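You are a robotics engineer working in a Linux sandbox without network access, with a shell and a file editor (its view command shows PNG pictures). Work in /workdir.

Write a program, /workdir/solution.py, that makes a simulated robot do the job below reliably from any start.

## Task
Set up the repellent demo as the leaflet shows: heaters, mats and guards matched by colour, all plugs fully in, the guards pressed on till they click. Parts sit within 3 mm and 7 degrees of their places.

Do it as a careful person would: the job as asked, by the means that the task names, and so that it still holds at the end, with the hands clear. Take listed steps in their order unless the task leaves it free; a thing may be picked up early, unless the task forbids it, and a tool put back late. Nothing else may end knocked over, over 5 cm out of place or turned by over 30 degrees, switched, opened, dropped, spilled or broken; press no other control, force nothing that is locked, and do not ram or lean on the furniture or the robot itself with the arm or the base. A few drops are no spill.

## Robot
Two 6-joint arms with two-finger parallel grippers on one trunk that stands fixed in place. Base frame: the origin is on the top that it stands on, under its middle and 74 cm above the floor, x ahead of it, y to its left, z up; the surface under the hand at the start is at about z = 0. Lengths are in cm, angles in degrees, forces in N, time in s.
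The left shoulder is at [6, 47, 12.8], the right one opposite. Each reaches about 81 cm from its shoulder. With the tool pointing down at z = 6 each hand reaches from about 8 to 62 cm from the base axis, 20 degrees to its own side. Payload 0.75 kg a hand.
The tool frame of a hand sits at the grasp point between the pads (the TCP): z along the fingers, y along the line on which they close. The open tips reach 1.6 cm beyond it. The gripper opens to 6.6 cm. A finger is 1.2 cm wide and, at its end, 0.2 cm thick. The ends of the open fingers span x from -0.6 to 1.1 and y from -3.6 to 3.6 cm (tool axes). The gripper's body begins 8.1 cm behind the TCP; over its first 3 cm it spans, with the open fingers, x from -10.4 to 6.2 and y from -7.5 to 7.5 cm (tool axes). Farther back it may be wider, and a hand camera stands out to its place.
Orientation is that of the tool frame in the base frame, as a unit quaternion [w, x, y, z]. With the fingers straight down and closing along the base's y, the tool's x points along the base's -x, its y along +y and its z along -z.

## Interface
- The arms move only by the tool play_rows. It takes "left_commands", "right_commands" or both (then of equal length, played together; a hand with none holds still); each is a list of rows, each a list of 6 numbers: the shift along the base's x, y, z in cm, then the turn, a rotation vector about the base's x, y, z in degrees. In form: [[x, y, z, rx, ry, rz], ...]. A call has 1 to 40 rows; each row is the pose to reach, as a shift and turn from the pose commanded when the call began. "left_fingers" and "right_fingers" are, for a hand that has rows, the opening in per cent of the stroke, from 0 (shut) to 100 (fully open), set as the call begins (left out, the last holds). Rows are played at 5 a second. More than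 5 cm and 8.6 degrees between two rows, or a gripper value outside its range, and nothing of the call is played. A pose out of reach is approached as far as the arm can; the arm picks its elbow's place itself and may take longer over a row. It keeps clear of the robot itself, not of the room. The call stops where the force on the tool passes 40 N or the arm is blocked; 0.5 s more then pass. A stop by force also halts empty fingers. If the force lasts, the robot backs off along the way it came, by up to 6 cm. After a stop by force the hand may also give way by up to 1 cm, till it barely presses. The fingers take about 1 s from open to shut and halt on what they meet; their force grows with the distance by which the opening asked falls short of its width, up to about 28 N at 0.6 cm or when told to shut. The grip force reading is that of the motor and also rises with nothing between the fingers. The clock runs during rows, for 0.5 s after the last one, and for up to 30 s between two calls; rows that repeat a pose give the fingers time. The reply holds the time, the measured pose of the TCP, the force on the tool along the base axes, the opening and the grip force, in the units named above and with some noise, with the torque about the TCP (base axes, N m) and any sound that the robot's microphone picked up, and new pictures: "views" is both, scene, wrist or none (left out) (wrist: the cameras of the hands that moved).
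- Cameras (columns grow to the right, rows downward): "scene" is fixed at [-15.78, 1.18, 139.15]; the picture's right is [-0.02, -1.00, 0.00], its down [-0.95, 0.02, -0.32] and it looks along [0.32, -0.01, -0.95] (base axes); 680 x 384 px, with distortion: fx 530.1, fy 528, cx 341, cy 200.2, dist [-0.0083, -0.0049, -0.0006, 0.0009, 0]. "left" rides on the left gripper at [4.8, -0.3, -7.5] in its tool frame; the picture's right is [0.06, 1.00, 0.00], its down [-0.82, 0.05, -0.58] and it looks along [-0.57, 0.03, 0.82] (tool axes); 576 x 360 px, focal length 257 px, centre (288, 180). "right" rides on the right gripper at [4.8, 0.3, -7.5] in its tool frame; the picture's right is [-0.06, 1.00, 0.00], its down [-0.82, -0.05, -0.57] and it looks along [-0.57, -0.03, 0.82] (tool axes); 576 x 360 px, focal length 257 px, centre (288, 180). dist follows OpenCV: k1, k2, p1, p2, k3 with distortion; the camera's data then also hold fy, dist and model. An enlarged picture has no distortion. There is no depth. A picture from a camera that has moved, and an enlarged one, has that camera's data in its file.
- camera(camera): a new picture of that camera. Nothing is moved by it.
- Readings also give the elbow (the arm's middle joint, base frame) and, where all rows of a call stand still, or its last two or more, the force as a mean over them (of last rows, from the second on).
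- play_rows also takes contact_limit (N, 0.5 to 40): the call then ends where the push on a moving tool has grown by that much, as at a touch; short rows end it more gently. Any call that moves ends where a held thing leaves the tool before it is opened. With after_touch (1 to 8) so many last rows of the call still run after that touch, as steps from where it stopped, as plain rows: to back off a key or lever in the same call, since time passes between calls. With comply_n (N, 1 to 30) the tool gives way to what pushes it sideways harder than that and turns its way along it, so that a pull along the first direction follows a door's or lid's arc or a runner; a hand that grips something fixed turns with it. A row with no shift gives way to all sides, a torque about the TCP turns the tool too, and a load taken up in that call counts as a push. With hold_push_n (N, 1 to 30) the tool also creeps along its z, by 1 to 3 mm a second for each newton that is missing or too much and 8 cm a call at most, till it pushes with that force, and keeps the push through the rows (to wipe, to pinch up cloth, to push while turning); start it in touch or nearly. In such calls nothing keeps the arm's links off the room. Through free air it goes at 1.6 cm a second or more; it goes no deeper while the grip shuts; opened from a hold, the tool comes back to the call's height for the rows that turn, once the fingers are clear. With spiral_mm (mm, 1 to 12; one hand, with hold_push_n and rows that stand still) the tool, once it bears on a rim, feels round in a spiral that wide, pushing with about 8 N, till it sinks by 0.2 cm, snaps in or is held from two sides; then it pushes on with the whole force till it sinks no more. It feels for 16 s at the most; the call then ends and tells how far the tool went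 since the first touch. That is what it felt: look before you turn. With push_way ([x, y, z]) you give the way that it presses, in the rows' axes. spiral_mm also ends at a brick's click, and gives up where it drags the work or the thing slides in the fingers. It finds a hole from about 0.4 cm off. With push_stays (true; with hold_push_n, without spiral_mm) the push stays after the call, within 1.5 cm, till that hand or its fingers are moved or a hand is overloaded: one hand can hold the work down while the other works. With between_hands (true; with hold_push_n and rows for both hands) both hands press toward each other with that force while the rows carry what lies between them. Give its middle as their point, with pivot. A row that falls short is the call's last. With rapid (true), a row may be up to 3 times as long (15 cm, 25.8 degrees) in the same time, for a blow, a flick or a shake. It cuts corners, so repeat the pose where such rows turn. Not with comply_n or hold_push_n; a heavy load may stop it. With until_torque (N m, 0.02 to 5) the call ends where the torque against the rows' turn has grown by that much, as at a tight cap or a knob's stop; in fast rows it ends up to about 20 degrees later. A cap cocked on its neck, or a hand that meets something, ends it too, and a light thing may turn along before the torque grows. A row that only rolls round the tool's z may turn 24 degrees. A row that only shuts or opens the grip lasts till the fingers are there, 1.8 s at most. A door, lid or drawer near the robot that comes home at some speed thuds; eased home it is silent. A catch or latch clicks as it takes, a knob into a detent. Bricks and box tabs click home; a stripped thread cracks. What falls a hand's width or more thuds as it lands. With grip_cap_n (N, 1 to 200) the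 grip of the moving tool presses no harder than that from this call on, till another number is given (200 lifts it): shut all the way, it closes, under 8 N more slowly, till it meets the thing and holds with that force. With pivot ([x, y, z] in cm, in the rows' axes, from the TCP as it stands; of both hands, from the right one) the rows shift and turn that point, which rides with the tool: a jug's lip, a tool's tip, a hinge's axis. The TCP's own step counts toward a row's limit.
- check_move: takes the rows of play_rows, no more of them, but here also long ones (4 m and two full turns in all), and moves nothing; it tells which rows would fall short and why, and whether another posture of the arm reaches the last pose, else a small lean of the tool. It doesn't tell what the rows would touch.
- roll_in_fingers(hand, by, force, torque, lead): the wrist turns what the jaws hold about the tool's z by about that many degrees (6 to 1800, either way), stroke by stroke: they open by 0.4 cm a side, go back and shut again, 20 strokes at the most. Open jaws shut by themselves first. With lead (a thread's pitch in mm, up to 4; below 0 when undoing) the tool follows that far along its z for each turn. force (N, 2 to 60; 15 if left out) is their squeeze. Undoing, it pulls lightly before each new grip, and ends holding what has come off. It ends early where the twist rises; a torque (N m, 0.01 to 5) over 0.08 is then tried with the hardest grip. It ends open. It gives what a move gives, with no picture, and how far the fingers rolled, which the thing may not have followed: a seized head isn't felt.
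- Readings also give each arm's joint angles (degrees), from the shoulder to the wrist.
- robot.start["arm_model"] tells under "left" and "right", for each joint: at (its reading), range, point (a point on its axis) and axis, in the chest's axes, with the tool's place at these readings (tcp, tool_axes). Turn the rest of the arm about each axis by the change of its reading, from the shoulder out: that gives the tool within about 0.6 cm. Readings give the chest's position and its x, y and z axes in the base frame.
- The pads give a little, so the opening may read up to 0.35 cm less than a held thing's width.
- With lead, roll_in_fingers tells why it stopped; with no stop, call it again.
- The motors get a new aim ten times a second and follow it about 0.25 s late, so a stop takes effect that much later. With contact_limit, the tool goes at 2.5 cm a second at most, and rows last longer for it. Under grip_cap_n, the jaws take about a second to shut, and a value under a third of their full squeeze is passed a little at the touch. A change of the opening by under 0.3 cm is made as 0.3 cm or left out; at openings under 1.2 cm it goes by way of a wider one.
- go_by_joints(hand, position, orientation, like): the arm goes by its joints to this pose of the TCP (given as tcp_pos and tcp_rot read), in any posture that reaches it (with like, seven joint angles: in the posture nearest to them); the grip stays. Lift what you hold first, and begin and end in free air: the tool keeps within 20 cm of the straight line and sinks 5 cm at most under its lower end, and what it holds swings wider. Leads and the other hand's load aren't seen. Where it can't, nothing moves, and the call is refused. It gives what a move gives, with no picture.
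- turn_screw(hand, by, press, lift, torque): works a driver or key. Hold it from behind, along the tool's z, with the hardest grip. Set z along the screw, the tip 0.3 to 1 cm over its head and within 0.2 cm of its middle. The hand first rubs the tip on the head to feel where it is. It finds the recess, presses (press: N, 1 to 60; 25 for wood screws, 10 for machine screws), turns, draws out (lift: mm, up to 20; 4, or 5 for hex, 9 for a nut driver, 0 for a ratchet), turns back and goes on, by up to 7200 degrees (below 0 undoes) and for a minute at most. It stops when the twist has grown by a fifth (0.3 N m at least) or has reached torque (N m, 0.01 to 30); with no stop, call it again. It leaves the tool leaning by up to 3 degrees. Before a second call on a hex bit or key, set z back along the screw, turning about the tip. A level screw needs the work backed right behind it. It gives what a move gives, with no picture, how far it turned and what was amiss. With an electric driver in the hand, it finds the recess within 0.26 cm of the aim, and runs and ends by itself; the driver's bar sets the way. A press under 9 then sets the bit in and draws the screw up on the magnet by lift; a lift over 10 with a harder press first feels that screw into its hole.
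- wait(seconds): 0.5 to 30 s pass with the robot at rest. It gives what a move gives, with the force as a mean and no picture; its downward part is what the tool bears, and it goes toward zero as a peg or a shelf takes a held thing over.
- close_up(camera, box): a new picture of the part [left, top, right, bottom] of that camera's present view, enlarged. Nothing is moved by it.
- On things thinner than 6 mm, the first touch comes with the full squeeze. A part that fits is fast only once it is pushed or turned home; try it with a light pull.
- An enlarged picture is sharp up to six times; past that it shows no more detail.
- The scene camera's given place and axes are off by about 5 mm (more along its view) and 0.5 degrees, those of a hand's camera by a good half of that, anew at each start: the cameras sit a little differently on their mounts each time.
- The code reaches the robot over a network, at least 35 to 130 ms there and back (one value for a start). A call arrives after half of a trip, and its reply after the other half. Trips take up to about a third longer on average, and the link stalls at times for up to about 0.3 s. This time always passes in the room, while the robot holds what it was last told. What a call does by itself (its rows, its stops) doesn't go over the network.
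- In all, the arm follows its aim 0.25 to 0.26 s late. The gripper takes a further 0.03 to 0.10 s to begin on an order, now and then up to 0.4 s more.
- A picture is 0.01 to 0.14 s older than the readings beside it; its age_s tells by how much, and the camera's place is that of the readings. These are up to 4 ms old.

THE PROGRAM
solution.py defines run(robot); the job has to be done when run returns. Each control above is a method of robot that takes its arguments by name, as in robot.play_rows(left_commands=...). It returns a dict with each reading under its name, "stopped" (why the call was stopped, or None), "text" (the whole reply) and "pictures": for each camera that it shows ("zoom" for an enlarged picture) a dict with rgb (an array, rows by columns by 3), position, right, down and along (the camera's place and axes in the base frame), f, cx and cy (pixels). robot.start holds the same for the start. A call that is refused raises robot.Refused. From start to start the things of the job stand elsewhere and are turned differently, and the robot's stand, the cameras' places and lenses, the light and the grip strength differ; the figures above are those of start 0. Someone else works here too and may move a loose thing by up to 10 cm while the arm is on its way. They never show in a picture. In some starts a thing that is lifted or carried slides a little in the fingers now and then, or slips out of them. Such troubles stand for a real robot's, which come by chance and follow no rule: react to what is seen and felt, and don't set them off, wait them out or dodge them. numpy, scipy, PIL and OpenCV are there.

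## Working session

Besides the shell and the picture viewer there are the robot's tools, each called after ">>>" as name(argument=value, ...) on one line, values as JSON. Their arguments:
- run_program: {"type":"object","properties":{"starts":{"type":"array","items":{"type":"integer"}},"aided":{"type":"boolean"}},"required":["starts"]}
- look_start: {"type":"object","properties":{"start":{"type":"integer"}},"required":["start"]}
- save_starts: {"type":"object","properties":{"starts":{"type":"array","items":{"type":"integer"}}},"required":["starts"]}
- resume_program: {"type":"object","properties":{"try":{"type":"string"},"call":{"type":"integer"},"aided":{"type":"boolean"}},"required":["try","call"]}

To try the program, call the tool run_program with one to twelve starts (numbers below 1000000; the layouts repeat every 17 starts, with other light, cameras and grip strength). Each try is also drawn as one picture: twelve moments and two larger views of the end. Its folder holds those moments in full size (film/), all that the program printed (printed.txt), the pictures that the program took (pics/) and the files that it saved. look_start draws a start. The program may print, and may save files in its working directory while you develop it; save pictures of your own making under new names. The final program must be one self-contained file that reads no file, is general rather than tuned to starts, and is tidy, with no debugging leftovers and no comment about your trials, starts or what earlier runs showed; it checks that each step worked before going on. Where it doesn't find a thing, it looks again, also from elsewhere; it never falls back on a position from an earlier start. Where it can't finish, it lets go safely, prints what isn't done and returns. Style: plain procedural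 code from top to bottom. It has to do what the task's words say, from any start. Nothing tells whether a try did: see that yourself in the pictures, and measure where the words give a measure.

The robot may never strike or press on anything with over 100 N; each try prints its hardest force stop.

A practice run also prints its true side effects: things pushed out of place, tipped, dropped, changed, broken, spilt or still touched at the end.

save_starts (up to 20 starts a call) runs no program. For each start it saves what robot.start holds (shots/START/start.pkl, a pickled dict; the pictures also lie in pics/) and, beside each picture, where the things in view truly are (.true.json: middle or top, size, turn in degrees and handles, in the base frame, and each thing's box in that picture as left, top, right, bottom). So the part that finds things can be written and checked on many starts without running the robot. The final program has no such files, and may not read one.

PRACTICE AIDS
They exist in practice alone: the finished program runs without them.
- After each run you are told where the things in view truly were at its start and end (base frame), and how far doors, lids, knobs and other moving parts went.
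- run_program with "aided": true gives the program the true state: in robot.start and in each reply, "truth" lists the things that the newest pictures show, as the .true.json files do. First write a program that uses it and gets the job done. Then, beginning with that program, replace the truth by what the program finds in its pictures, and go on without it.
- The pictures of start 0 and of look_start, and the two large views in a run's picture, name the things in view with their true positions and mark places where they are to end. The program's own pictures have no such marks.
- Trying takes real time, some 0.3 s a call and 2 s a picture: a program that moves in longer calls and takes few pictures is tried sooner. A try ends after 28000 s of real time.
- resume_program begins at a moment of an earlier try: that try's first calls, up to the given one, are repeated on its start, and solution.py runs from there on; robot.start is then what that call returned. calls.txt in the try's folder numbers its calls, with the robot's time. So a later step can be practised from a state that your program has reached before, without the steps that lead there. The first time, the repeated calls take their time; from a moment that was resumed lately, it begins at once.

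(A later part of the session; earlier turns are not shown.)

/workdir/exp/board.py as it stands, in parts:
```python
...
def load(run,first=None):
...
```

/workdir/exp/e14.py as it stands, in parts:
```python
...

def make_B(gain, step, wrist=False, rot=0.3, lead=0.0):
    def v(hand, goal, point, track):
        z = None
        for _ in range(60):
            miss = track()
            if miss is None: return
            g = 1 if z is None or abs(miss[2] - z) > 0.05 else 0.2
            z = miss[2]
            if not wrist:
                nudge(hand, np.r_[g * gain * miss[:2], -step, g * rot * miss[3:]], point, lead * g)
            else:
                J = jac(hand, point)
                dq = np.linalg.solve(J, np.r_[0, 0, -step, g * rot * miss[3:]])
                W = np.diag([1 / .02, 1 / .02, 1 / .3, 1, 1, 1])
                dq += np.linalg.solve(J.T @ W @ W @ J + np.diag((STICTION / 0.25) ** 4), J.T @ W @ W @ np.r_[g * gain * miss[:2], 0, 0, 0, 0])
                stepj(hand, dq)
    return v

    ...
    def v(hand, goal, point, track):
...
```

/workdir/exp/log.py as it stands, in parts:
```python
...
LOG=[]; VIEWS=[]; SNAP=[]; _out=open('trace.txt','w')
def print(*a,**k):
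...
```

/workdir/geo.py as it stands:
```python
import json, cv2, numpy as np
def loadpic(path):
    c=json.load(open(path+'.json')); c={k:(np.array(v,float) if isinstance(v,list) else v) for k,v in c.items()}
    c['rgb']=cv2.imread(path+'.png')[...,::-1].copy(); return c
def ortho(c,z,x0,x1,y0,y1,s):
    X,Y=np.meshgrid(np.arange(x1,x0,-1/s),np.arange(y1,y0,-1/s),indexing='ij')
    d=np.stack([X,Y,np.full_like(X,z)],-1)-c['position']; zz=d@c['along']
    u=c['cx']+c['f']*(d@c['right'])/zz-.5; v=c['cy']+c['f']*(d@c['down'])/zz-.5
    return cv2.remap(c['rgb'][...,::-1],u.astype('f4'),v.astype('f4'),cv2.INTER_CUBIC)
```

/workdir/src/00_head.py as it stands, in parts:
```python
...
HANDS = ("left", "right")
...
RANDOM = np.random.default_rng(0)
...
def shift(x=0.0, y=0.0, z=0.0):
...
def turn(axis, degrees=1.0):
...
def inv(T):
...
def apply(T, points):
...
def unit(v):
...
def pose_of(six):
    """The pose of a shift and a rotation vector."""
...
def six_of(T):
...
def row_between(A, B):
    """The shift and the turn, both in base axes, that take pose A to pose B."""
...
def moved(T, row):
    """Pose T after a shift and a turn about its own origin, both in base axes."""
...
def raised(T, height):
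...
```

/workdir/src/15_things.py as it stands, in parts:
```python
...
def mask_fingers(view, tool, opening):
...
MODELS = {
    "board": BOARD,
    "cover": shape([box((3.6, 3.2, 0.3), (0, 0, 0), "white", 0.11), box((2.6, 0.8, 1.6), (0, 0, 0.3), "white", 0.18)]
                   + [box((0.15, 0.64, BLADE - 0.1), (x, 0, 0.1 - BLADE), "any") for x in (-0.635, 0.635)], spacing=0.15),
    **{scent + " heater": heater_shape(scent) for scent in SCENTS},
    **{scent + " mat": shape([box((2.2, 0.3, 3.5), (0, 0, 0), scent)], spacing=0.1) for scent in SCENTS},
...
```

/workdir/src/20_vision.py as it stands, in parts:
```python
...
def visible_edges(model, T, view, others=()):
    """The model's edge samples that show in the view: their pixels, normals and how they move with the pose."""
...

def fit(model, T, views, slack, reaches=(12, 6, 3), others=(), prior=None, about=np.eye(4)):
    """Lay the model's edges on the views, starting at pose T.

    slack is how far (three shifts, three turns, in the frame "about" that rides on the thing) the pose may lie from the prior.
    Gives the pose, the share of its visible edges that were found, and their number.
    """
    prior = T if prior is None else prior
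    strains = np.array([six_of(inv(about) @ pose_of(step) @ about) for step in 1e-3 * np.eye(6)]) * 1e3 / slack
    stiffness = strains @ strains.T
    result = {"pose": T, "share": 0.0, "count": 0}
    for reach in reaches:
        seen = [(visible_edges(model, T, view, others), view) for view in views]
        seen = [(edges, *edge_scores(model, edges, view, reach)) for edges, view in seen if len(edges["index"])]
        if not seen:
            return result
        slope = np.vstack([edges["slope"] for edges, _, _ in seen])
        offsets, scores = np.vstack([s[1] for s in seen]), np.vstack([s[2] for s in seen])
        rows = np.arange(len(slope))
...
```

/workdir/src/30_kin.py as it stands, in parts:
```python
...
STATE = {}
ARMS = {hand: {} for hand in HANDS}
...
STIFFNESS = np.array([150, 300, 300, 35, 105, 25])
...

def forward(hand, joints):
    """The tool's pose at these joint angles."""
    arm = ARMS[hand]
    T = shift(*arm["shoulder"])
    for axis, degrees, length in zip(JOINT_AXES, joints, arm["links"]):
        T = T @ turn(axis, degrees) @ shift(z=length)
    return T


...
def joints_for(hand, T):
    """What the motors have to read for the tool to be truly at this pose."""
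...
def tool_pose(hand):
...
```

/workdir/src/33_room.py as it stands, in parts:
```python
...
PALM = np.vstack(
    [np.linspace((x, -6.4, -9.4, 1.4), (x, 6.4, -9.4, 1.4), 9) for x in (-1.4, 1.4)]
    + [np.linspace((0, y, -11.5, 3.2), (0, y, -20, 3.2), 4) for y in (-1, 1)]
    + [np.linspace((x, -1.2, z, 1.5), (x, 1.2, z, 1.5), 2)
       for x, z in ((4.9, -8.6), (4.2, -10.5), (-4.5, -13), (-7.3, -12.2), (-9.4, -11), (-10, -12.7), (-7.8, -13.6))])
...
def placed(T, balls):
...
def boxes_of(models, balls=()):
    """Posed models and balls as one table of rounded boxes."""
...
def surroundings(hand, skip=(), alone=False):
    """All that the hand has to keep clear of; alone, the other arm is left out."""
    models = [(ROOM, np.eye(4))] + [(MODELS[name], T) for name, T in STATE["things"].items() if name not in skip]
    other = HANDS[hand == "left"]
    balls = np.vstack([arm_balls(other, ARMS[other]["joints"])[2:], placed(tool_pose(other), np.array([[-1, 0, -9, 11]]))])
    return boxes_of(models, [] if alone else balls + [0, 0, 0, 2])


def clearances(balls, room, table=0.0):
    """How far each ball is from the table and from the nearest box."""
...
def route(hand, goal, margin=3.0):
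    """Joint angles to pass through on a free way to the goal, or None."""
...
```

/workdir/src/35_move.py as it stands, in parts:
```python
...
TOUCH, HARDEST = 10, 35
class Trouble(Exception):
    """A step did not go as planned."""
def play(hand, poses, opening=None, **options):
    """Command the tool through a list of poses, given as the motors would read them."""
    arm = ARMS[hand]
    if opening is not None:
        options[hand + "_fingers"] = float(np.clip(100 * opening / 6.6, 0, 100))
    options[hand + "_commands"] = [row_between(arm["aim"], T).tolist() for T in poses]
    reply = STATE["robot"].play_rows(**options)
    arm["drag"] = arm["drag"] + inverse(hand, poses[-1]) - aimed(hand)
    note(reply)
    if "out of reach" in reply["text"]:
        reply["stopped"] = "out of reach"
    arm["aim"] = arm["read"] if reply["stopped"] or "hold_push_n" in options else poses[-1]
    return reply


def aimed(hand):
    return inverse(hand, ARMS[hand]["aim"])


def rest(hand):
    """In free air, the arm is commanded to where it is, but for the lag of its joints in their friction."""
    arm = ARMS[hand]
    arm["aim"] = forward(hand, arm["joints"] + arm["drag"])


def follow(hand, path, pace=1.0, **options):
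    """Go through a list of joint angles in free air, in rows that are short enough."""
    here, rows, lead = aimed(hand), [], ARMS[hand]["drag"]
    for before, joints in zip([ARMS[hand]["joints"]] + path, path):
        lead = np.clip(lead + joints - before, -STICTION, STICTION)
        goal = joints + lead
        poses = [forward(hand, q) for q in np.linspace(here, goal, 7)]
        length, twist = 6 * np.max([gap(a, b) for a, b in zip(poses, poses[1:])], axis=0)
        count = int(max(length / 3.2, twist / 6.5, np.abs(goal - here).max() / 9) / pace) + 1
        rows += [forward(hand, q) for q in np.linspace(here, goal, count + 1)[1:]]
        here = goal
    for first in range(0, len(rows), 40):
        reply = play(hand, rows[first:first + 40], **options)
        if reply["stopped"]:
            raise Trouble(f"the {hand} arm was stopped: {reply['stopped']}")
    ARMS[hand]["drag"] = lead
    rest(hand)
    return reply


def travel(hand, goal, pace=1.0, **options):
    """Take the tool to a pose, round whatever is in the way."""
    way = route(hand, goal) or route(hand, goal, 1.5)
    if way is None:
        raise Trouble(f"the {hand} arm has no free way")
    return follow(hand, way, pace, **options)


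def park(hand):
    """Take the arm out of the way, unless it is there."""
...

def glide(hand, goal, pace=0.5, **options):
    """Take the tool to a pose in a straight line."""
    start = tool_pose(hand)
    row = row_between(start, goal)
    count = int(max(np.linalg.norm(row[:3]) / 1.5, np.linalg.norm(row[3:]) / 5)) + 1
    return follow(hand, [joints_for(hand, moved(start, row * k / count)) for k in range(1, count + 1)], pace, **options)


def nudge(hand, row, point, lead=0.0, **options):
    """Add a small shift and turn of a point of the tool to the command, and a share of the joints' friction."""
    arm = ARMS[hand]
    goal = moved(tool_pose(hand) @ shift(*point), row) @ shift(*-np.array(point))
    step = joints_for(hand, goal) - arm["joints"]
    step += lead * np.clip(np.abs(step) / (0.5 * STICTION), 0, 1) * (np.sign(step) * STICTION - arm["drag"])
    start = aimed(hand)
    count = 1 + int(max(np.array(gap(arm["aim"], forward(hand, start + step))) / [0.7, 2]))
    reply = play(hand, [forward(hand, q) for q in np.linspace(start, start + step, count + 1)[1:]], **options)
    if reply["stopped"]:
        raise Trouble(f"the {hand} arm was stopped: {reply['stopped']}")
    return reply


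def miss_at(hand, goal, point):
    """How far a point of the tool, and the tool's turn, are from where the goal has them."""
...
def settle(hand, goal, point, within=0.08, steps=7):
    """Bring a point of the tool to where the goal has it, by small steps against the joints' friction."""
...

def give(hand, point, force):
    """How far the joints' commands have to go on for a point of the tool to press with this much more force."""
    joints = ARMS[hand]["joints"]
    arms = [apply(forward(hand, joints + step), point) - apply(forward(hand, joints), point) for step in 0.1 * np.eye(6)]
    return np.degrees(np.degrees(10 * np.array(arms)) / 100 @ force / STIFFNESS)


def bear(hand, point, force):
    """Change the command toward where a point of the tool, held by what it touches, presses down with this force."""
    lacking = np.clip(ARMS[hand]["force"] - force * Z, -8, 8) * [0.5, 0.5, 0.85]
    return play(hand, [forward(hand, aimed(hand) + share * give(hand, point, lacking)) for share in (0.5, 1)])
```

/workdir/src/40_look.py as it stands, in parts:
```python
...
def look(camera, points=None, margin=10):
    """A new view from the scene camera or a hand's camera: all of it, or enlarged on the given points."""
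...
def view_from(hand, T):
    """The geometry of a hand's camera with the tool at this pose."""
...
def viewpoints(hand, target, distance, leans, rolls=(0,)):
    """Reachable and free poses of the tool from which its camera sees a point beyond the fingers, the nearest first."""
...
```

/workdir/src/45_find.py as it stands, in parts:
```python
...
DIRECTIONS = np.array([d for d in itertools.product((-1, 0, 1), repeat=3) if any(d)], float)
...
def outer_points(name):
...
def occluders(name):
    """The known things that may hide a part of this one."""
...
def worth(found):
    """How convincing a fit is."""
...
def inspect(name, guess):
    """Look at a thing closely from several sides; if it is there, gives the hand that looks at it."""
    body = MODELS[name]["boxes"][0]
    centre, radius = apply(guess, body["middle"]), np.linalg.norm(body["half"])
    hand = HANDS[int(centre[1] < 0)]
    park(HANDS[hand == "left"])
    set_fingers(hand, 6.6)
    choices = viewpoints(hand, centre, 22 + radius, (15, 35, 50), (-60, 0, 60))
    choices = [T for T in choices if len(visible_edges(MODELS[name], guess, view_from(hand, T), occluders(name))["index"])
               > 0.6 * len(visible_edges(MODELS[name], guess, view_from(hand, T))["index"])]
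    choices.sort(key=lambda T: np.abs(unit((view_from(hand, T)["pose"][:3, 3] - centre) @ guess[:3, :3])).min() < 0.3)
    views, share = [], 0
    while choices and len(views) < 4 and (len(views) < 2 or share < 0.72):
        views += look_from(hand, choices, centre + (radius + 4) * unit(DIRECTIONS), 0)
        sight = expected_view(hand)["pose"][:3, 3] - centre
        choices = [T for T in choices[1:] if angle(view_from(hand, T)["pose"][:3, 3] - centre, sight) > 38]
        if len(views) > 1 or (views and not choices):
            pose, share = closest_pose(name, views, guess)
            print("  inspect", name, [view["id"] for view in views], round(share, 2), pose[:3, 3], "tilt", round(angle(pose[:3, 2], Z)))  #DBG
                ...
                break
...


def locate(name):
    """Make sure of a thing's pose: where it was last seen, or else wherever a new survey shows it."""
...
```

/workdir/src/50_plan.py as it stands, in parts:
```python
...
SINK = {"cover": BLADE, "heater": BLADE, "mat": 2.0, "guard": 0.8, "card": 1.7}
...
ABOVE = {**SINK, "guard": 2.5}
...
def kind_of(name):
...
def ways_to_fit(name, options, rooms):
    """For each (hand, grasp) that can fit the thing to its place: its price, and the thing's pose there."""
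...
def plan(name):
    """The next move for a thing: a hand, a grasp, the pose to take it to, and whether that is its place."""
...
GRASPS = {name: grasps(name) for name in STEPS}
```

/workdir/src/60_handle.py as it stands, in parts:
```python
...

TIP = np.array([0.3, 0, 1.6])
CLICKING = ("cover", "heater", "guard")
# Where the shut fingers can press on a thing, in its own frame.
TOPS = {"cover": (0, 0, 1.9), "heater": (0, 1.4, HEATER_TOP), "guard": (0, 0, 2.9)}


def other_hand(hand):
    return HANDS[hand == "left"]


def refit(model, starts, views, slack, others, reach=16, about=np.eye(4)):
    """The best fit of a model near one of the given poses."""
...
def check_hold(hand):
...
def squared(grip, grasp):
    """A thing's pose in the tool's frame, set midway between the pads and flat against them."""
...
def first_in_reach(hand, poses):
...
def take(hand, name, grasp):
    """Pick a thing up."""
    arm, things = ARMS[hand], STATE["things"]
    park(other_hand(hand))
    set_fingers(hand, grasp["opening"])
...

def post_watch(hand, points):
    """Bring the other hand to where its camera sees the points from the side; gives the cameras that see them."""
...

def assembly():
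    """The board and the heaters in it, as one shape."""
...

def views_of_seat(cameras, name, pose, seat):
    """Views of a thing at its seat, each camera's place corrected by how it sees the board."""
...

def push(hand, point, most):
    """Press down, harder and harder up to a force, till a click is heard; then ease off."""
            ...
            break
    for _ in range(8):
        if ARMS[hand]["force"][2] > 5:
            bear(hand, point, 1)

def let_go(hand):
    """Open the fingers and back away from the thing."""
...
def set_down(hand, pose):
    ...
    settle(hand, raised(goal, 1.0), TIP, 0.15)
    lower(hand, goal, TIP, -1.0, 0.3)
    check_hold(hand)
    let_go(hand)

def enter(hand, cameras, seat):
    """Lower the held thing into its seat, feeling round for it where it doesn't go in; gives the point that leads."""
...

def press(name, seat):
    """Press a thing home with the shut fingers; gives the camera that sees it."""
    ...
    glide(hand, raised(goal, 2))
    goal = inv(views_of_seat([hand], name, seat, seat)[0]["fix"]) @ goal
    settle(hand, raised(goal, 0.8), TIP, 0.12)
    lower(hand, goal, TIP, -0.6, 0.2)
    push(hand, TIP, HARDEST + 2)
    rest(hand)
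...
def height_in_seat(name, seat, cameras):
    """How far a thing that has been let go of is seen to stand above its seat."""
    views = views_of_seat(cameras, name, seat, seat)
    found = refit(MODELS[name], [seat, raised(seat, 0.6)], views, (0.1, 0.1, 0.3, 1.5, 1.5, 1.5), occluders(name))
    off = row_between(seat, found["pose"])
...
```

```bash
cd /workdir && cp -r src tmp/src_020 && python3 - <<'EOF'
import re
def sub(path,a,b,new):
    s=open(path).read(); i=s.index(a); j=s.index(b,i) if b else len(s)
    open(path,'w').write(s[:i]+new+s[j:])
def rep(path,a,b):
    s=open(path).read(); assert s.count(a)==1,(a,s.count(a)); open(path,'w').write(s.replace(a,b))
V='src/20_vision.py'
rep(V,'''    strains = np.array([six_of(inv(about) @ pose_of(step) @ about) for step in 1e-3 * np.eye(6)]) * 1e3 / slack
    stiffness = strains @ strains.T
''','''    stiffness = stiffness_of(slack, about)
''')
rep(V,'def fit(model,','''def stiffness_of(slack, about):
    """The inverse covariance of a pose that is known to within the slack in a frame that rides on it."""
    strains = np.array([six_of(inv(about) @ pose_of(step) @ about) for step in 1e-3 * np.eye(6)]) * 1e3 / slack
    return strains @ strains.T


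def fit(model,''')
M='src/35_move.py'
rep(M,'def glide(hand','''def make_room(hand):
    """Take the other arm out of this one's way, and this one first where it blocks the other."""
    try:
        park(other_hand(hand))
    except Trouble:
        park(hand)
        park(other_hand(hand))


def glide(hand''')
sub(M,'def give(hand','def bear(','''def jacobian(hand, point):
    """How a point of the tool shifts, and the tool turns, for a degree of each joint."""
    joints = ARMS[hand]["joints"]
    poses = [forward(hand, joints + step) @ shift(*point) for step in 0.05 * np.eye(7, 6, -1)]
    return np.column_stack([row_between(poses[0], T) / 0.05 for T in poses[1:]])


def hover(hand, goal, point):
    """Come down to the goal again and again till a point of the tool is there, with the joints' friction set for going on down."""
    steps = np.linalg.inv(jacobian(hand, point))
    for count in range(7):
        miss = miss_at(hand, goal, point)
        if count and np.linalg.norm(miss[:2]) < 0.05 and abs(miss[2]) < 0.25:
            break
        joints = aimed(hand) + steps @ (miss * ([0.7, 0.7, 0.7, 0.4, 0.4, 0.4] if count else 1))
        check(hand, play(hand, [forward(hand, joints + height * steps[:, 2]) for height in (0.9, 0.6, 0.3, 0)]))


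''')
rep(M,'''    return play(hand, [forward(hand, aimed(hand) + share * give(hand, point, lacking)) for share in (0.5, 1)])''',
'''    give = np.degrees(np.degrees(jacobian(hand, point)[:3].T) / 100 @ lacking / STIFFNESS)
    return play(hand, [forward(hand, aimed(hand) + share * give) for share in (0.5, 1)])''')
rep(M,'def aimed(hand):','''def check(hand, reply):
    if reply["stopped"]:
        raise Trouble(f"the {hand} arm was stopped: {reply['stopped']}")


def aimed(hand):''')
rep(M,'''        reply = play(hand, rows[first:first + 40], **options)
        if reply["stopped"]:
            raise Trouble(f"the {hand} arm was stopped: {reply['stopped']}")
''','''        check(hand, play(hand, rows[first:first + 40]))
''')
rep(M,'''    rest(hand)
    return reply
''','''    rest(hand)
''')
rep(M,'''    reply = play(hand, [forward(hand, q) for q in np.linspace(start, start + step, count + 1)[1:]], **options)
    if reply["stopped"]:
        raise Trouble(f"the {hand} arm was stopped: {reply['stopped']}")
    return reply
''','''    check(hand, play(hand, [forward(hand, q) for q in np.linspace(start, start + step, count + 1)[1:]]))
''')
s=open(M).read()
s=s.replace("pace=1.0, **options)","pace=1.0)").replace("pace=0.5, **options)","pace=0.5)").replace("lead=0.0, **options)","lead=0.0)").replace("return follow(hand, way, pace, **options)","follow(hand, way, pace)").replace("    return follow(hand, [joints_for(hand, moved(start, row * k / count)) for k in range(1, count + 1)], pace, **options)","    follow(hand, [joints_for(hand, moved(start, row * k / count)) for k in range(1, count + 1)], pace)")
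s=s.replace('if reply["stopped"] or "hold_push_n" in options else','if reply["stopped"] else')
open(M,'w').write(s)
H='src/60_handle.py'
rep(H,'''def other_hand(hand):
    return HANDS[hand == "left"]


''','')
rep('src/30_kin.py','def forward(hand','''def other_hand(hand):
    return HANDS[hand == "left"]


def forward(hand''')
rep('src/33_room.py','other = HANDS[hand == "left"]','other = other_hand(hand)')
rep('src/45_find.py','park(HANDS[hand == "left"])','make_room(hand)')
s=open(H).read().replace("park(other_hand(hand))","make_room(hand)"); open(H,'w').write(s)
rep(H,'TIP = np.array([0.3, 0, 1.6])\n','''TIP = np.array([0.3, 0, 1.6])
# Where a thing is pinched, in the tool's frame, and how far it may shift and turn there.
PINCH, PINCH_SLACK = shift(0.3, 0, 1.1), (0.2, 0.1, 0.2, 0.5, 3, 0.5)
''')
sub(H,'def post_watch(','def assembly(','''def insight(name, pose, view):
    """What a view tells about a thing's pose, as an inverse covariance; the camera's own place is not quite sure."""
    slope = visible_edges(MODELS[name], pose, view, occluders(name))["slope"]
    sharpness = 16 * slope.T @ slope / (len(slope) + 30)
    return sharpness @ np.linalg.inv(np.eye(6) + np.diag([0.04, 0.04, 0.04, 0.3, 0.3, 0.3]) ** 2 @ sharpness)


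def post_watch(hand, views):
    """Bring the other hand to where its camera adds most to the views of the held thing's foot; tells whether it got there."""
    arm, watcher, tool = ARMS[hand], other_hand(hand), tool_pose(hand)
    name, pose = arm["load"], tool @ arm["grip"]
    points = outer_points(name)
    feet = np.array([np.r_[axis, np.radians(np.cross(p, axis))] for p in points[points[:, 2] < points[:, 2].min() + 0.01] for axis in (X, Y)])
    known = stiffness_of(PINCH_SLACK, inv(arm["grip"]) @ PINCH) + sum(insight(name, pose, view) for view in views)
    palm, spot, choices = boxes_of([], placed(tool, PALM)), pose[:3, 3] + Z, []
    for T in [T for distance in (20, 27, 35) for T in viewpoints(watcher, spot, distance, (38, 53, 68), (-40, 0, 40))]:
        view = view_from(watcher, T)
        view["blind"] = view["blind"].copy()
        mask_fingers(view, tool, arm["opening"])
        if clearances(np.linspace([*spot, 1], [*view["pose"][:3, 3], 1], 20), palm).min() > 0:
            choices.append((np.trace(feet @ np.linalg.solve(known + insight(name, pose, view), feet.T)) / len(feet), T))
    for _, T in sorted(choices, key=lambda item: item[0])[:8]:
        way = route(watcher, T, 4)
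        if way:
            print("    post", round(_ ** 0.5, 3), view_from(watcher, T)["pose"][:3, 3] - spot)  #DBG
            follow(watcher, way)
            return True
    return False


''')
sub(H,'def views_of_seat(','def push(','''def view_of_seat(camera, name, pose, seat):
    """A view of a thing at its seat, with the camera's place corrected by how it sees the board."""
    things, other = STATE["things"], other_hand(camera)
    view = look(camera, np.vstack([apply(pose, outer_points(name)), apply(seat, 5 * unit(DIRECTIONS))]), 25)
    if apply(inv(view["pose"]), tool_pose(other)[:3, 3])[2] > 12:
        mask_fingers(view, tool_pose(other), ARMS[other]["opening"])
    others = [(MODELS[thing], T) for thing, T in {**things, name: pose}.items()
              if thing != "board" and (kind_of(thing) != "heater" or thing not in STATE["done"])]
    found = refit(assembly(), [things["board"]], [view], (0.3, 0.3, 0.3, 0.4, 0.4, 0.4), others, 30, inv(things["board"]) @ seat)
    print("    host", view["id"], round(found["share"], 2), round(found["count"]), row_between(seat, found["pose"] @ inv(things["board"]) @ seat))  #DBG
    view["fix"] = things["board"] @ inv(found["pose"])
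    view["pose"] = view["fix"] @ view["pose"]
    return view


def watch(hand, seat):
    """Views of the held thing over its seat, from its own hand and from up to two places of the other."""
    arm = ARMS[hand]
    views = [view_of_seat(hand, arm["load"], tool_pose(hand) @ arm["grip"], seat)]
    while len(views) < 3 and post_watch(hand, views):
        views.append(view_of_seat(other_hand(hand), arm["load"], tool_pose(hand) @ arm["grip"], seat))
    return views


def sight(hand, views, seat):
    """See how the held thing stands to its seat; gives the pose of the tool that would have it there."""
    arm = ARMS[hand]
    check_hold(hand)
    name, grip = arm["load"], squared(arm["grip"], arm["grasp"])
    tool, pinch = views[0]["fix"] @ tool_pose(hand), inv(grip) @ PINCH
    found = refit(MODELS[name], [tool @ shift(y=aside) @ grip for aside in (-0.13, 0, 0.13)], views, PINCH_SLACK, occluders(name), 16, pinch)
    if found["share"] < 0.66:
        slid = [tool @ PINCH @ turn(Y, degrees) @ shift(z=out) @ inv(pinch) for degrees in range(-24, 25, 8) for out in (-0.5, 0, 0.5)]
        other = refit(MODELS[name], slid, views, PINCH_SLACK, occluders(name), 24, pinch)
        found = other if worth(other) > worth(found) + 0.08 else found
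    print("    held", round(found["share"], 2), round(found["count"]), "slid", six_of(inv(tool @ PINCH) @ found["pose"] @ pinch), "off", row_between(seat, found["pose"]))  #DBG
    STATE.setdefault("dbg", []).append((name, "board", [(v["id"], v["pose"]) for v in views], found["pose"], STATE["things"]["board"]))  #DBG
    if found["share"] > 0.4:
        arm["grip"] = inv(tool) @ found["pose"]
    return inv(views[0]["fix"]) @ seat @ inv(arm["grip"])


def lower(hand, goal, point, guided):
    """Go down in small steps till something resists, and give the height that is left over the goal.

    Under the height from which the thing is guided by its seat, the tool is no longer steered sideways.
    """
    for _ in range(40):
        miss = miss_at(hand, goal, point)
        if miss[2] > 1 or ARMS[hand]["force"][2] > TOUCH:
            break
        nudge(hand, np.r_[0.3 * miss[:2] * (-miss[2] > guided), -0.15, 0, 0, 0], point)
        print("     lower", miss_at(hand, goal, point), ARMS[hand]["force"])  #DBG
    return -miss_at(hand, goal, point)[2]


''')
rep(H,'    lower(hand, goal, TIP, -1.0, 0.3)\n','    lower(hand, goal, TIP, 0.3)\n')
rep(H,'    lower(hand, goal, TIP, -0.6, 0.2)\n','    lower(hand, goal, TIP, 0.2)\n')
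rep(H,'''goal = inv(views_of_seat([hand], name, seat, seat)[0]["fix"]) @ goal''','''goal = inv(view_of_seat(hand, name, seat, seat)["fix"]) @ goal''')
rep(H,'''    views = views_of_seat(cameras, name, seat, seat)
''','''    views = [view_of_seat(camera, name, seat, seat) for camera in cameras]
''')
sub(H,'def enter(','def press(','''def enter(hand, goal, point):
    """Lower the held thing into its seat, trying round about where it meets the rim; tells whether it went in."""
    arm = ARMS[hand]
    kind = kind_of(arm["load"])
    settle(hand, raised(goal, ABOVE[kind] + 0.8), point, 0.15)
    first = RANDOM.uniform(0, 360)
    for count, aside in enumerate((0, 0, 0.1, 0.1, 0.13, 0.16, 0.2)):
        aim = shift(*apply(turn(Z, first + 137.5 * count), aside * X)) @ goal
        hover(hand, raised(aim, SINK[kind] + 0.45), point)
        clear = arm["aim"]
        if lower(hand, aim, point, SINK[kind] - 0.2) < SINK[kind] - 0.4 or STATE["clicked"]:
            return True
        print("  blocked", arm["load"], miss_at(hand, goal, point))  #DBG
        check(hand, play(hand, [raised(clear, height) for height in (0, 0.5, 0)]))
    return False


def insert(hand, seat):
    """Fit the held thing into a seat on the board and let go of it; gives the cameras that see it."""
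    arm = ARMS[hand]
    name = arm["load"]
    kind, goal = kind_of(name), seat @ inv(arm["grip"])
    travel(hand, first_in_reach(hand, [raised(goal, ABOVE[kind] + height) for height in (3.2, 2.4, 1.4)]), 0.7)
    for _ in range(3):
        check_hold(hand)
        glide(hand, raised(goal, ABOVE[kind] + 1.4))
        views = watch(hand, seat)
        cameras = [hand, other_hand(hand)][:len(views)]
        goal = sight(hand, views, seat)
        point = apply(arm["grip"], outer_points(name)[:, 2].min() * Z)
        if enter(hand, goal, point):
            goal = sight(hand, [view_of_seat(camera, name, tool_pose(hand) @ arm["grip"], seat) for camera in cameras], seat)
            miss = miss_at(hand, goal, point)
            if STATE["clicked"] or (-miss[2] < SINK[kind] - 0.35 and np.linalg.norm(miss[:2]) < 0.4 and np.linalg.norm(miss[3:]) < 7):
                push(hand, point, HARDEST if kind in CLICKING else TOUCH + 4)
                let_go(hand)
                return cameras
        print("  not in", name)  #DBG
        ease(hand, point)
        glide(hand, raised(tool_pose(hand), max(ABOVE[kind] + 0.7 + miss_at(hand, goal, point)[2], 0.5)), 0.3)
    raise Trouble(f"the {name} doesn't go in")


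''')
sub(H,'''    for _ in range(8):
        if ARMS[hand]["force"][2] > 5:''','def let_go','''    ease(hand, point)


''')
rep(H,'def push(','''def ease(hand, point):
    """Take the pressure off what the tool bears on."""
    for _ in range(8):
        if ARMS[hand]["force"][2] > 5:
            bear(hand, point, 1)


def push(''')
EOF
cat > exp/r2.py <<'EOF'

def resumed(robot):
    """card in and out, several times"""
    name="card"
    STATE.update(clicked=False, failed=[])
    for k in range(5):
        hand=locate(name) if k==0 else hand
        if k==0:
            hand,grasp,goal,final=plan(name); take(hand,name,grasp)
        else:
            grasp=GRASPS[name][RANDOM.choice([i for (h,i),p in ways_to_fit(name,[(hand,i) for i in range(len(GRASPS[name]))],{hand:surroundings(hand,[name],alone=True)}).items() if p[0]<3])]
            take(hand,name,grasp); glide(hand,shift(-1,2,1)@tool_pose(hand))
        n=len(LOG); cams=insert(hand,goal)
        print("in", k, round(grasp["tilt"]), len(LOG)-n, height_in_seat(name,goal,cams))
EOF
./build exp/none.py && ./py mkresume.py runs/020_start40 1133 exp/r2.py; grep -n "" runs/020_start40/calls.txt | sed -n '1125,1136p' | cut -c1-100; grep -E "^\[11[0-3].\] +(inspect|card)" runs/020_start40/trace.txt
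```

```text
1817 solution.py
1838 solution.py
['cover', 'lemon heater', 'iris heater', 'rose heater', 'lemon mat', 'iris mat', 'rose mat', 'lemon guard', 'iris guard', 'rose guard']
1125:1125 1553.2 s play_rows
1126:1126 1561.2 s play_rows
1127:1127 1562.6 s play_rows
1128:1128 1568.3 s play_rows
1129:1129 1569.3 s wait
1130:1130 1569.4 s close_up
1131:1131 1573.6 s play_rows
1132:1132 1574.7 s wait
1133:1133 1574.7 s close_up
1134:1134 1576.7 s play_rows
1135:1135 1583.7 s play_rows
1136:1136 1584.7 s wait
[1133]   inspect card [166, 167] 0.9 [ 47.5  -32.6    0.17] tilt 0
[1133] card right width 0.3 tilt 15 final True 1.2 call 1133
```

>>> resume_program(try="020_start40", call=1133, aided=true)

```text
start 40: the program crashed; ended at 1685 s after 97 calls; force stops 0; side effects: mh sign is still touched; picture: runs/024_start40/film.png
truly, at the start (base frame, cm): lemon repellent mat middle [42.9, -40.0, 3.3], turned -71.0 degrees; iris repellent mat middle [39.5, -29.6, 3.3], turned -71.0 degrees; rose repellent mat middle [41.2, -34.8, 3.3], turned -71.0 degrees; scent card middle [47.2, -32.8, 6.7], turned -71.0 degrees; lemon heater middle [13.7, 11.7, 2.2], turned 114.0 degrees; lemon guard middle [10.8, -30.7, 0.9], turned -107.0 degrees; iris heater middle [44.3, 19.9, 2.2], turned -161.0 degrees; iris guard middle [17.7, -31.3, 0.9], turned 174.0 degrees; rose heater middle [21.1, 34.9, 2.2], turned 136.0 degrees; rose guard middle [15.4, -19.9, 0.9], turned -6.0 degrees; socket cover middle [52.4, 33.5, 1.8], turned 123.0 degrees; plug holder middle [32.0, 30.0, 1.2], turned -90.0 degrees; mat holder middle [43.9, -33.9, 1.3], turned -71.0 degrees; leaflet middle [65.7, -3.2, 13.3], turned -93.0 degrees
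truly, at the end (base frame, cm): iris repellent mat middle [32.0, 3.9, 8.2], turned 90.0 degrees; scent card middle [38.0, 0.0, 7.1], turned -90.0 degrees; lemon heater middle [32.0, 11.7, 5.5], turned -90.0 degrees; lemon guard middle [32.0, 11.7, 9.1], turned -90.0 degrees; iris heater middle [32.0, 3.9, 5.5], turned 90.0 degrees; iris guard middle [32.0, 3.9, 9.1], turned 90.0 degrees; rose heater middle [32.0, -11.7, 5.5], turned 90.0 degrees; rose guard middle [32.0, -11.7, 9.1], turned 91.0 degrees; socket cover middle [32.0, -3.9, 4.4], turned 90.0 degrees; leaflet middle [65.7, -3.2, 13.3], turned -93.0 degrees; plug holder middle [32.0, 30.0, 1.2], turned -90.0 degrees; mat holder middle [43.7, -34.0, 1.3], turned -71.0 degrees
in 0 15 53 -0.10486403556104817
Traceback (most recent call last):
  File "solution.py", line 1837, in run
    try: _run(Logged(robot))
         ~~~~^^^^^^^^^^^^^^^
  File "solution.py", line 1813, in main
    resumed(robot)
    ~~~~~~~^^^^^^^
  File "solution.py", line 1804, in resumed
    take(hand,name,grasp); glide(hand,shift(-1,2,1)@tool_pose(hand))
    ~~~~^^^^^^^^^^^^^^^^^
  File "solution.py", line 1485, in take
    raise Trouble(f"the {name} was not gripped as planned")
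<run_path>.Trouble: the card was not gripped as planned
```

```bash
cd /workdir && cut -c1-150 runs/024_start40/trace.txt; ./py tmp/t5.py runs/024_start40 $(grep host runs/024_start40/trace.txt | head -1 | awk '{print $3}')
```

```text
[7]   inspect card [0, 1] 0.88 [ 47.49 -32.61   0.18] tilt 0
[11]    confirm 2 0.64 [-0.12  0.06 -0.07 -0.    0.   -0.18]
[14]    confirm 3 0.73 [-0.01  0.07 -0.12 -0.01  0.03  0.02]
[21]    at grasp [-0.03  0.03 -0.   -0.04  0.25 -0.1 ] [2.2 0.7 3.8]
[22]    closed 0.19 [-0.01  0.01  0.03 -0.11  0.13  0.06] [1.6 0.1 8.2]
[25]    lifted 0.19 [-1.5  0.8 -4.9]
[29]     host 4 0.7 242 [ 0.11 -0.11 -0.01 -0.3  -0.29 -0.09]
[29]     post 0.06 [13.78 12.41  7.49]
[32]     host 5 0.83 385 [ 0.1  -0.13  0.08 -0.22 -0.1   0.16]
[32]     post 0.047 [13.78 12.41  7.49]
[35]     host 6 0.75 362 [ 0.08 -0.18  0.04 -0.17 -0.02  0.14]
[35]     held 0.71 228 slid [-0.2   0.11  0.2  -0.08 -0.63  0.57] off [-0.13 -0.51  1.79 -1.02  1.25 -0.55]
[42]      lower [ 0.05 -0.04 -2.03 -0.21  0.34  0.05] [ 9.3 11.9  2.7]
[43]      lower [ 0.02 -0.08 -2.   -0.3   0.44 -0.  ] [ 9.8 11.9  2.6]
[44]      lower [ 0.03 -0.08 -1.93 -0.3   0.44  0.01] [ 8.8 10.8  2.1]
[45]      lower [ 0.09  0.03 -1.58 -0.14  0.29 -0.05] [ 8.5 12.4  3. ]
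[46]      lower [ 0.07  0.01 -1.58 -0.21  0.37 -0.02] [6.1 9.2 1.8]
[47]      lower [ 0.01 -0.07 -1.61 -0.46  0.48 -0.07] [ 7.5 10.8  1.8]
[48]      lower [ 0.03 -0.05 -1.39 -0.46  0.48 -0.03] [ 8.4 11.   3.1]
[49]      lower [ 0.01  0.01 -1.19 -0.29  0.44  0.15] [ 8.9 11.3  3.4]
[50]      lower [-0.02  0.01 -1.19 -0.28  0.6   0.18] [7.6 8.5 3. ]
[51]      lower [-0.03  0.03 -1.1  -0.28  0.6   0.19] [6.4 9.2 2.8]
[52]      lower [-0.02  0.03 -0.83 -0.28  0.6   0.24] [ 8.1 10.   2.7]
[53]      lower [ 0.    0.07 -0.64 -0.27  0.64  0.04] [ 8.3 11.8  1.8]
[54]      lower [-0.    0.01 -0.62 -0.45  0.66 -0.02] [ 8.2 10.7  2.3]
[55]      lower [-0.01  0.01 -0.59 -0.45  0.66 -0.02] [6.9 9.4 2.8]
[56]      lower [-0.01  0.   -0.51 -0.53  0.59 -0.01] [6.9 8.4 3.2]
[57]      lower [-0.04  0.   -0.33 -0.52  0.75  0.05] [7.1 8.8 3.6]
[58]      lower [-0.04  0.   -0.32 -0.52  0.75  0.05] [5.8 8.6 2.1]
[59]      lower [-0.04 -0.02 -0.16 -0.6   0.68  0.06] [6.8 9.3 2.9]
[60]      lower [-0.01 -0.   -0.04 -0.6   0.68  0.09] [8.  9.4 5.3]
[61]      lower [-0.07 -0.07 -0.01 -0.75  0.84  0.13] [ 7.7 10.2  5.1]
[62]      lower [-0.1  -0.16  0.01 -1.07  1.03  0.12] [ 7.4 10.6  5.8]
[63]      lower [-0.06 -0.22  0.05 -1.16  0.95  0.12] [ 7.3 11.1  7.4]
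[64]      lower [-0.09 -0.28  0.08 -1.31  1.12  0.17] [ 8.2 12.   7.1]
[65]      lower [-0.05 -0.29  0.07 -1.47  1.12  0.27] [ 7.8 12.1  7.1]
[66]      lower [-0.08 -0.34  0.09 -1.55  1.23  0.13] [ 6.8 10.3  8.3]
[67]      lower [-0.1  -0.37  0.12 -1.62  1.31  0.16] [6.7 8.9 7. ]
[68]      lower [-0.11 -0.38  0.12 -1.62  1.31  0.16] [6.5 8.7 9.3]
[69]      lower [-0.14 -0.4   0.12 -1.7   1.39  0.18] [ 5.9  7.3 11.3]
[71]     host 7 0.56 154 [ 0.12 -0.08  0.03 -0.2  -0.2   0.03]
[73]     host 8 0.73 261 [ 0.15 -0.14  0.12 -0.04 -0.04  0.02]
[73]     held 0.84 83 slid [-0.02  0.07  0.02  0.12 -2.29  0.72] off [ 0.05 -0.05 -0.17 -0.53 -1.25 -0.45]
[74]      push 14 0.0 [3.2 2.7 9.2] None
[75]      push 15 -0.0 [ 4.6  4.6 14.9] None
[80]     host 9 0.71 391 [ 0.13 -0.09 -0.01 -0.27 -0.18  0.06]
[82]     host 10 0.73 275 [ 0.11 -0.18  0.09 -0.11  0.02  0.08]
[82]   seated card 0.69 [-0.01 -0.04 -0.1  -0.6  -1.76 -0.38] False
[82] in 0 15 53 -0.10486403556104817
[87]    confirm 11 0.56 [ 0.83  0.02  0.01 -0.    0.   -0.13]
[90]    confirm 12 0.73 [ 0.18  0.    0.02 -0.    0.01  0.07]
[95]    at grasp [-0.76  0.9  -2.36 -1.12  1.22  0.87] [ -5.1 -13.7  14.3]
[96]    closed 0.0 [-0.14  0.39 -0.53 -0.06  0.09  0.25] [-0.4 -0.3  1. ]
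```

View /workdir/tmp/a.png

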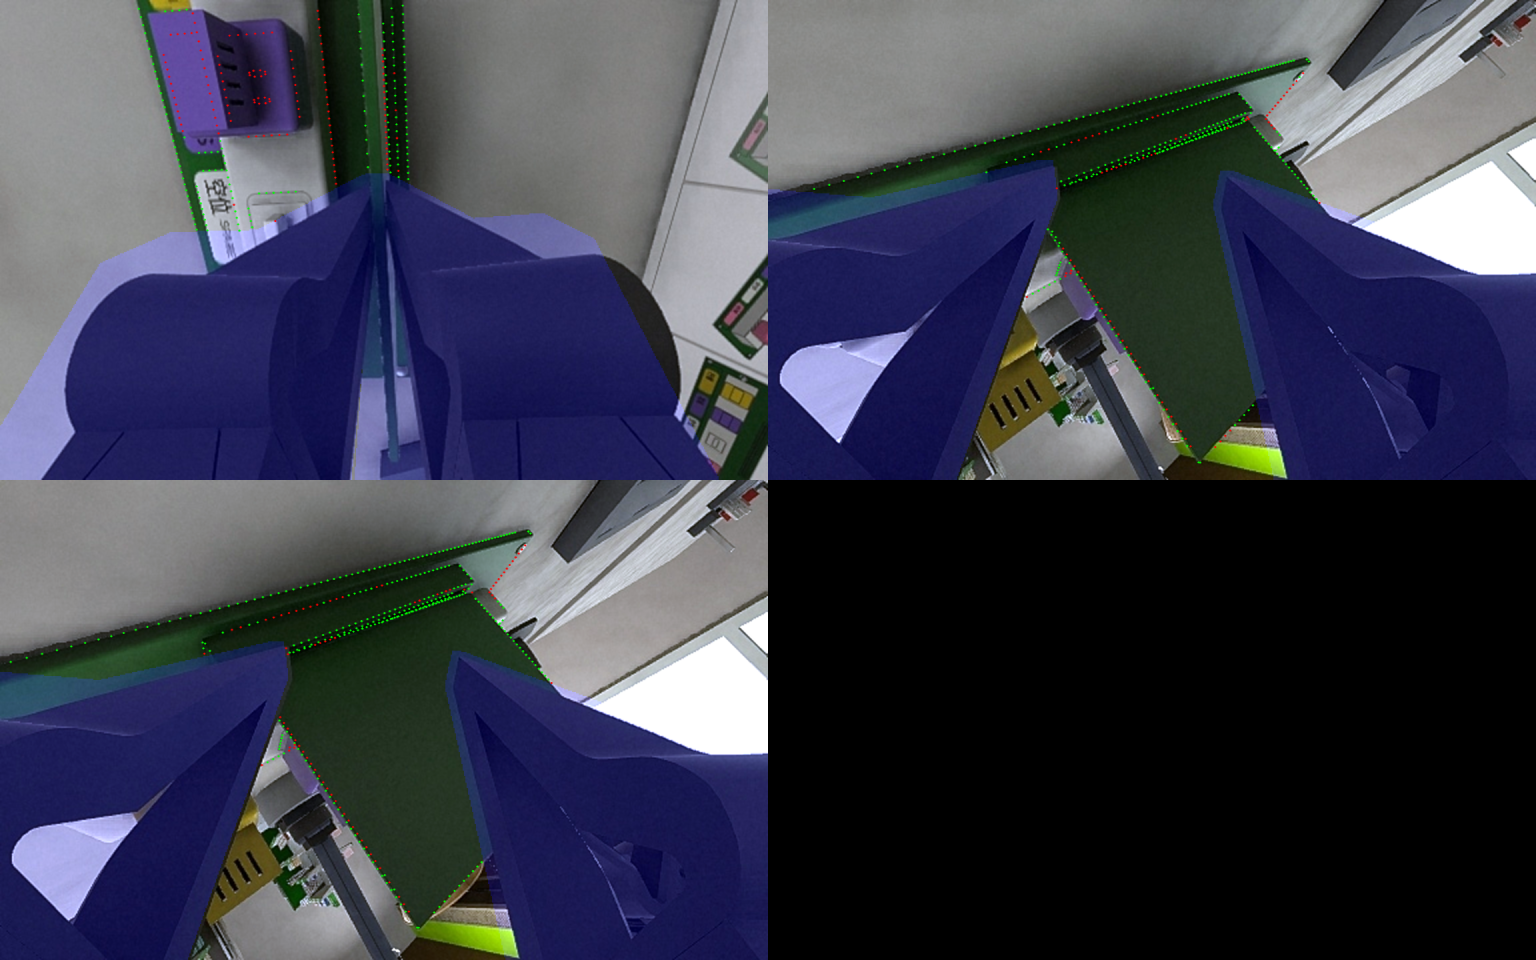

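```bash
cd /workdir; cat tmp/stops.py; cat > tmp/t.py <<'EOF'
from dev import *
L=pickle.load(open('runs/017_start36/log.pkl','rb'))
for k,(n,kw,r) in enumerate(L):
    if r.get('stopped') or r.get('heard'):
        if 'left' in str(r.get('stopped')) or 'thud' in str(r.get('heard')):
            print(k,r['t'],r.get('stopped'),r.get('heard'))
            for j in range(k-3,k+1):
                q=L[j][2]; print('   ',j,q['t'],L[j][0],q['left_tcp_pos'],q['left_gripper_width'],q['right_tcp_pos'],q['right_gripper_width'])
EOF
./py tmp/t.py | cut -c1-260 | head -30
```

```text
from dev import *
class R: pass
r=R(); r.start=pickle.load(open('shots/9/start.pkl','rb')); set_up(r)
run=sys.argv[1]
L=pickle.load(open(run+'/log.pkl','rb'))
for i,(n,kw,r) in enumerate(L):
    if r.get('stopped') or 'out of reach' in r['text']:
        h='left' if 'left_commands' in kw else 'right'
        print(i+1,h,len(kw[h+'_commands']),[l[:330] for l in r['text'].split('\n') if 'reach' in l or 'stopp' in l],'\n   pos',r[h+'_tcp_pos'],r[h+'_joint angles'],inverse(h,rp(r,h)),r[h+'_ft_force'],'last row',np.array(kw[h+'_commands'][-1]))
378 609.9 stopped in row 5 (right hand): the held thing left the tool; the commanded pose is now the measured one None
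    375 605.8 play_rows [22.51, 58.55, 27.29] 6.44 [16.69, -0.81, 3.58] 5.11
    376 607.0 play_rows [22.51, 58.55, 27.29] 6.44 [16.67, -0.72, 5.55] 5.11
    377 608.0 play_rows [22.51, 58.55, 27.29] 6.44 [16.61, -0.65, 6.84] 5.11
    378 609.9 play_rows [22.52, 58.55, 27.28] 6.44 [16.94, -0.87, 11.26] 0.0
```

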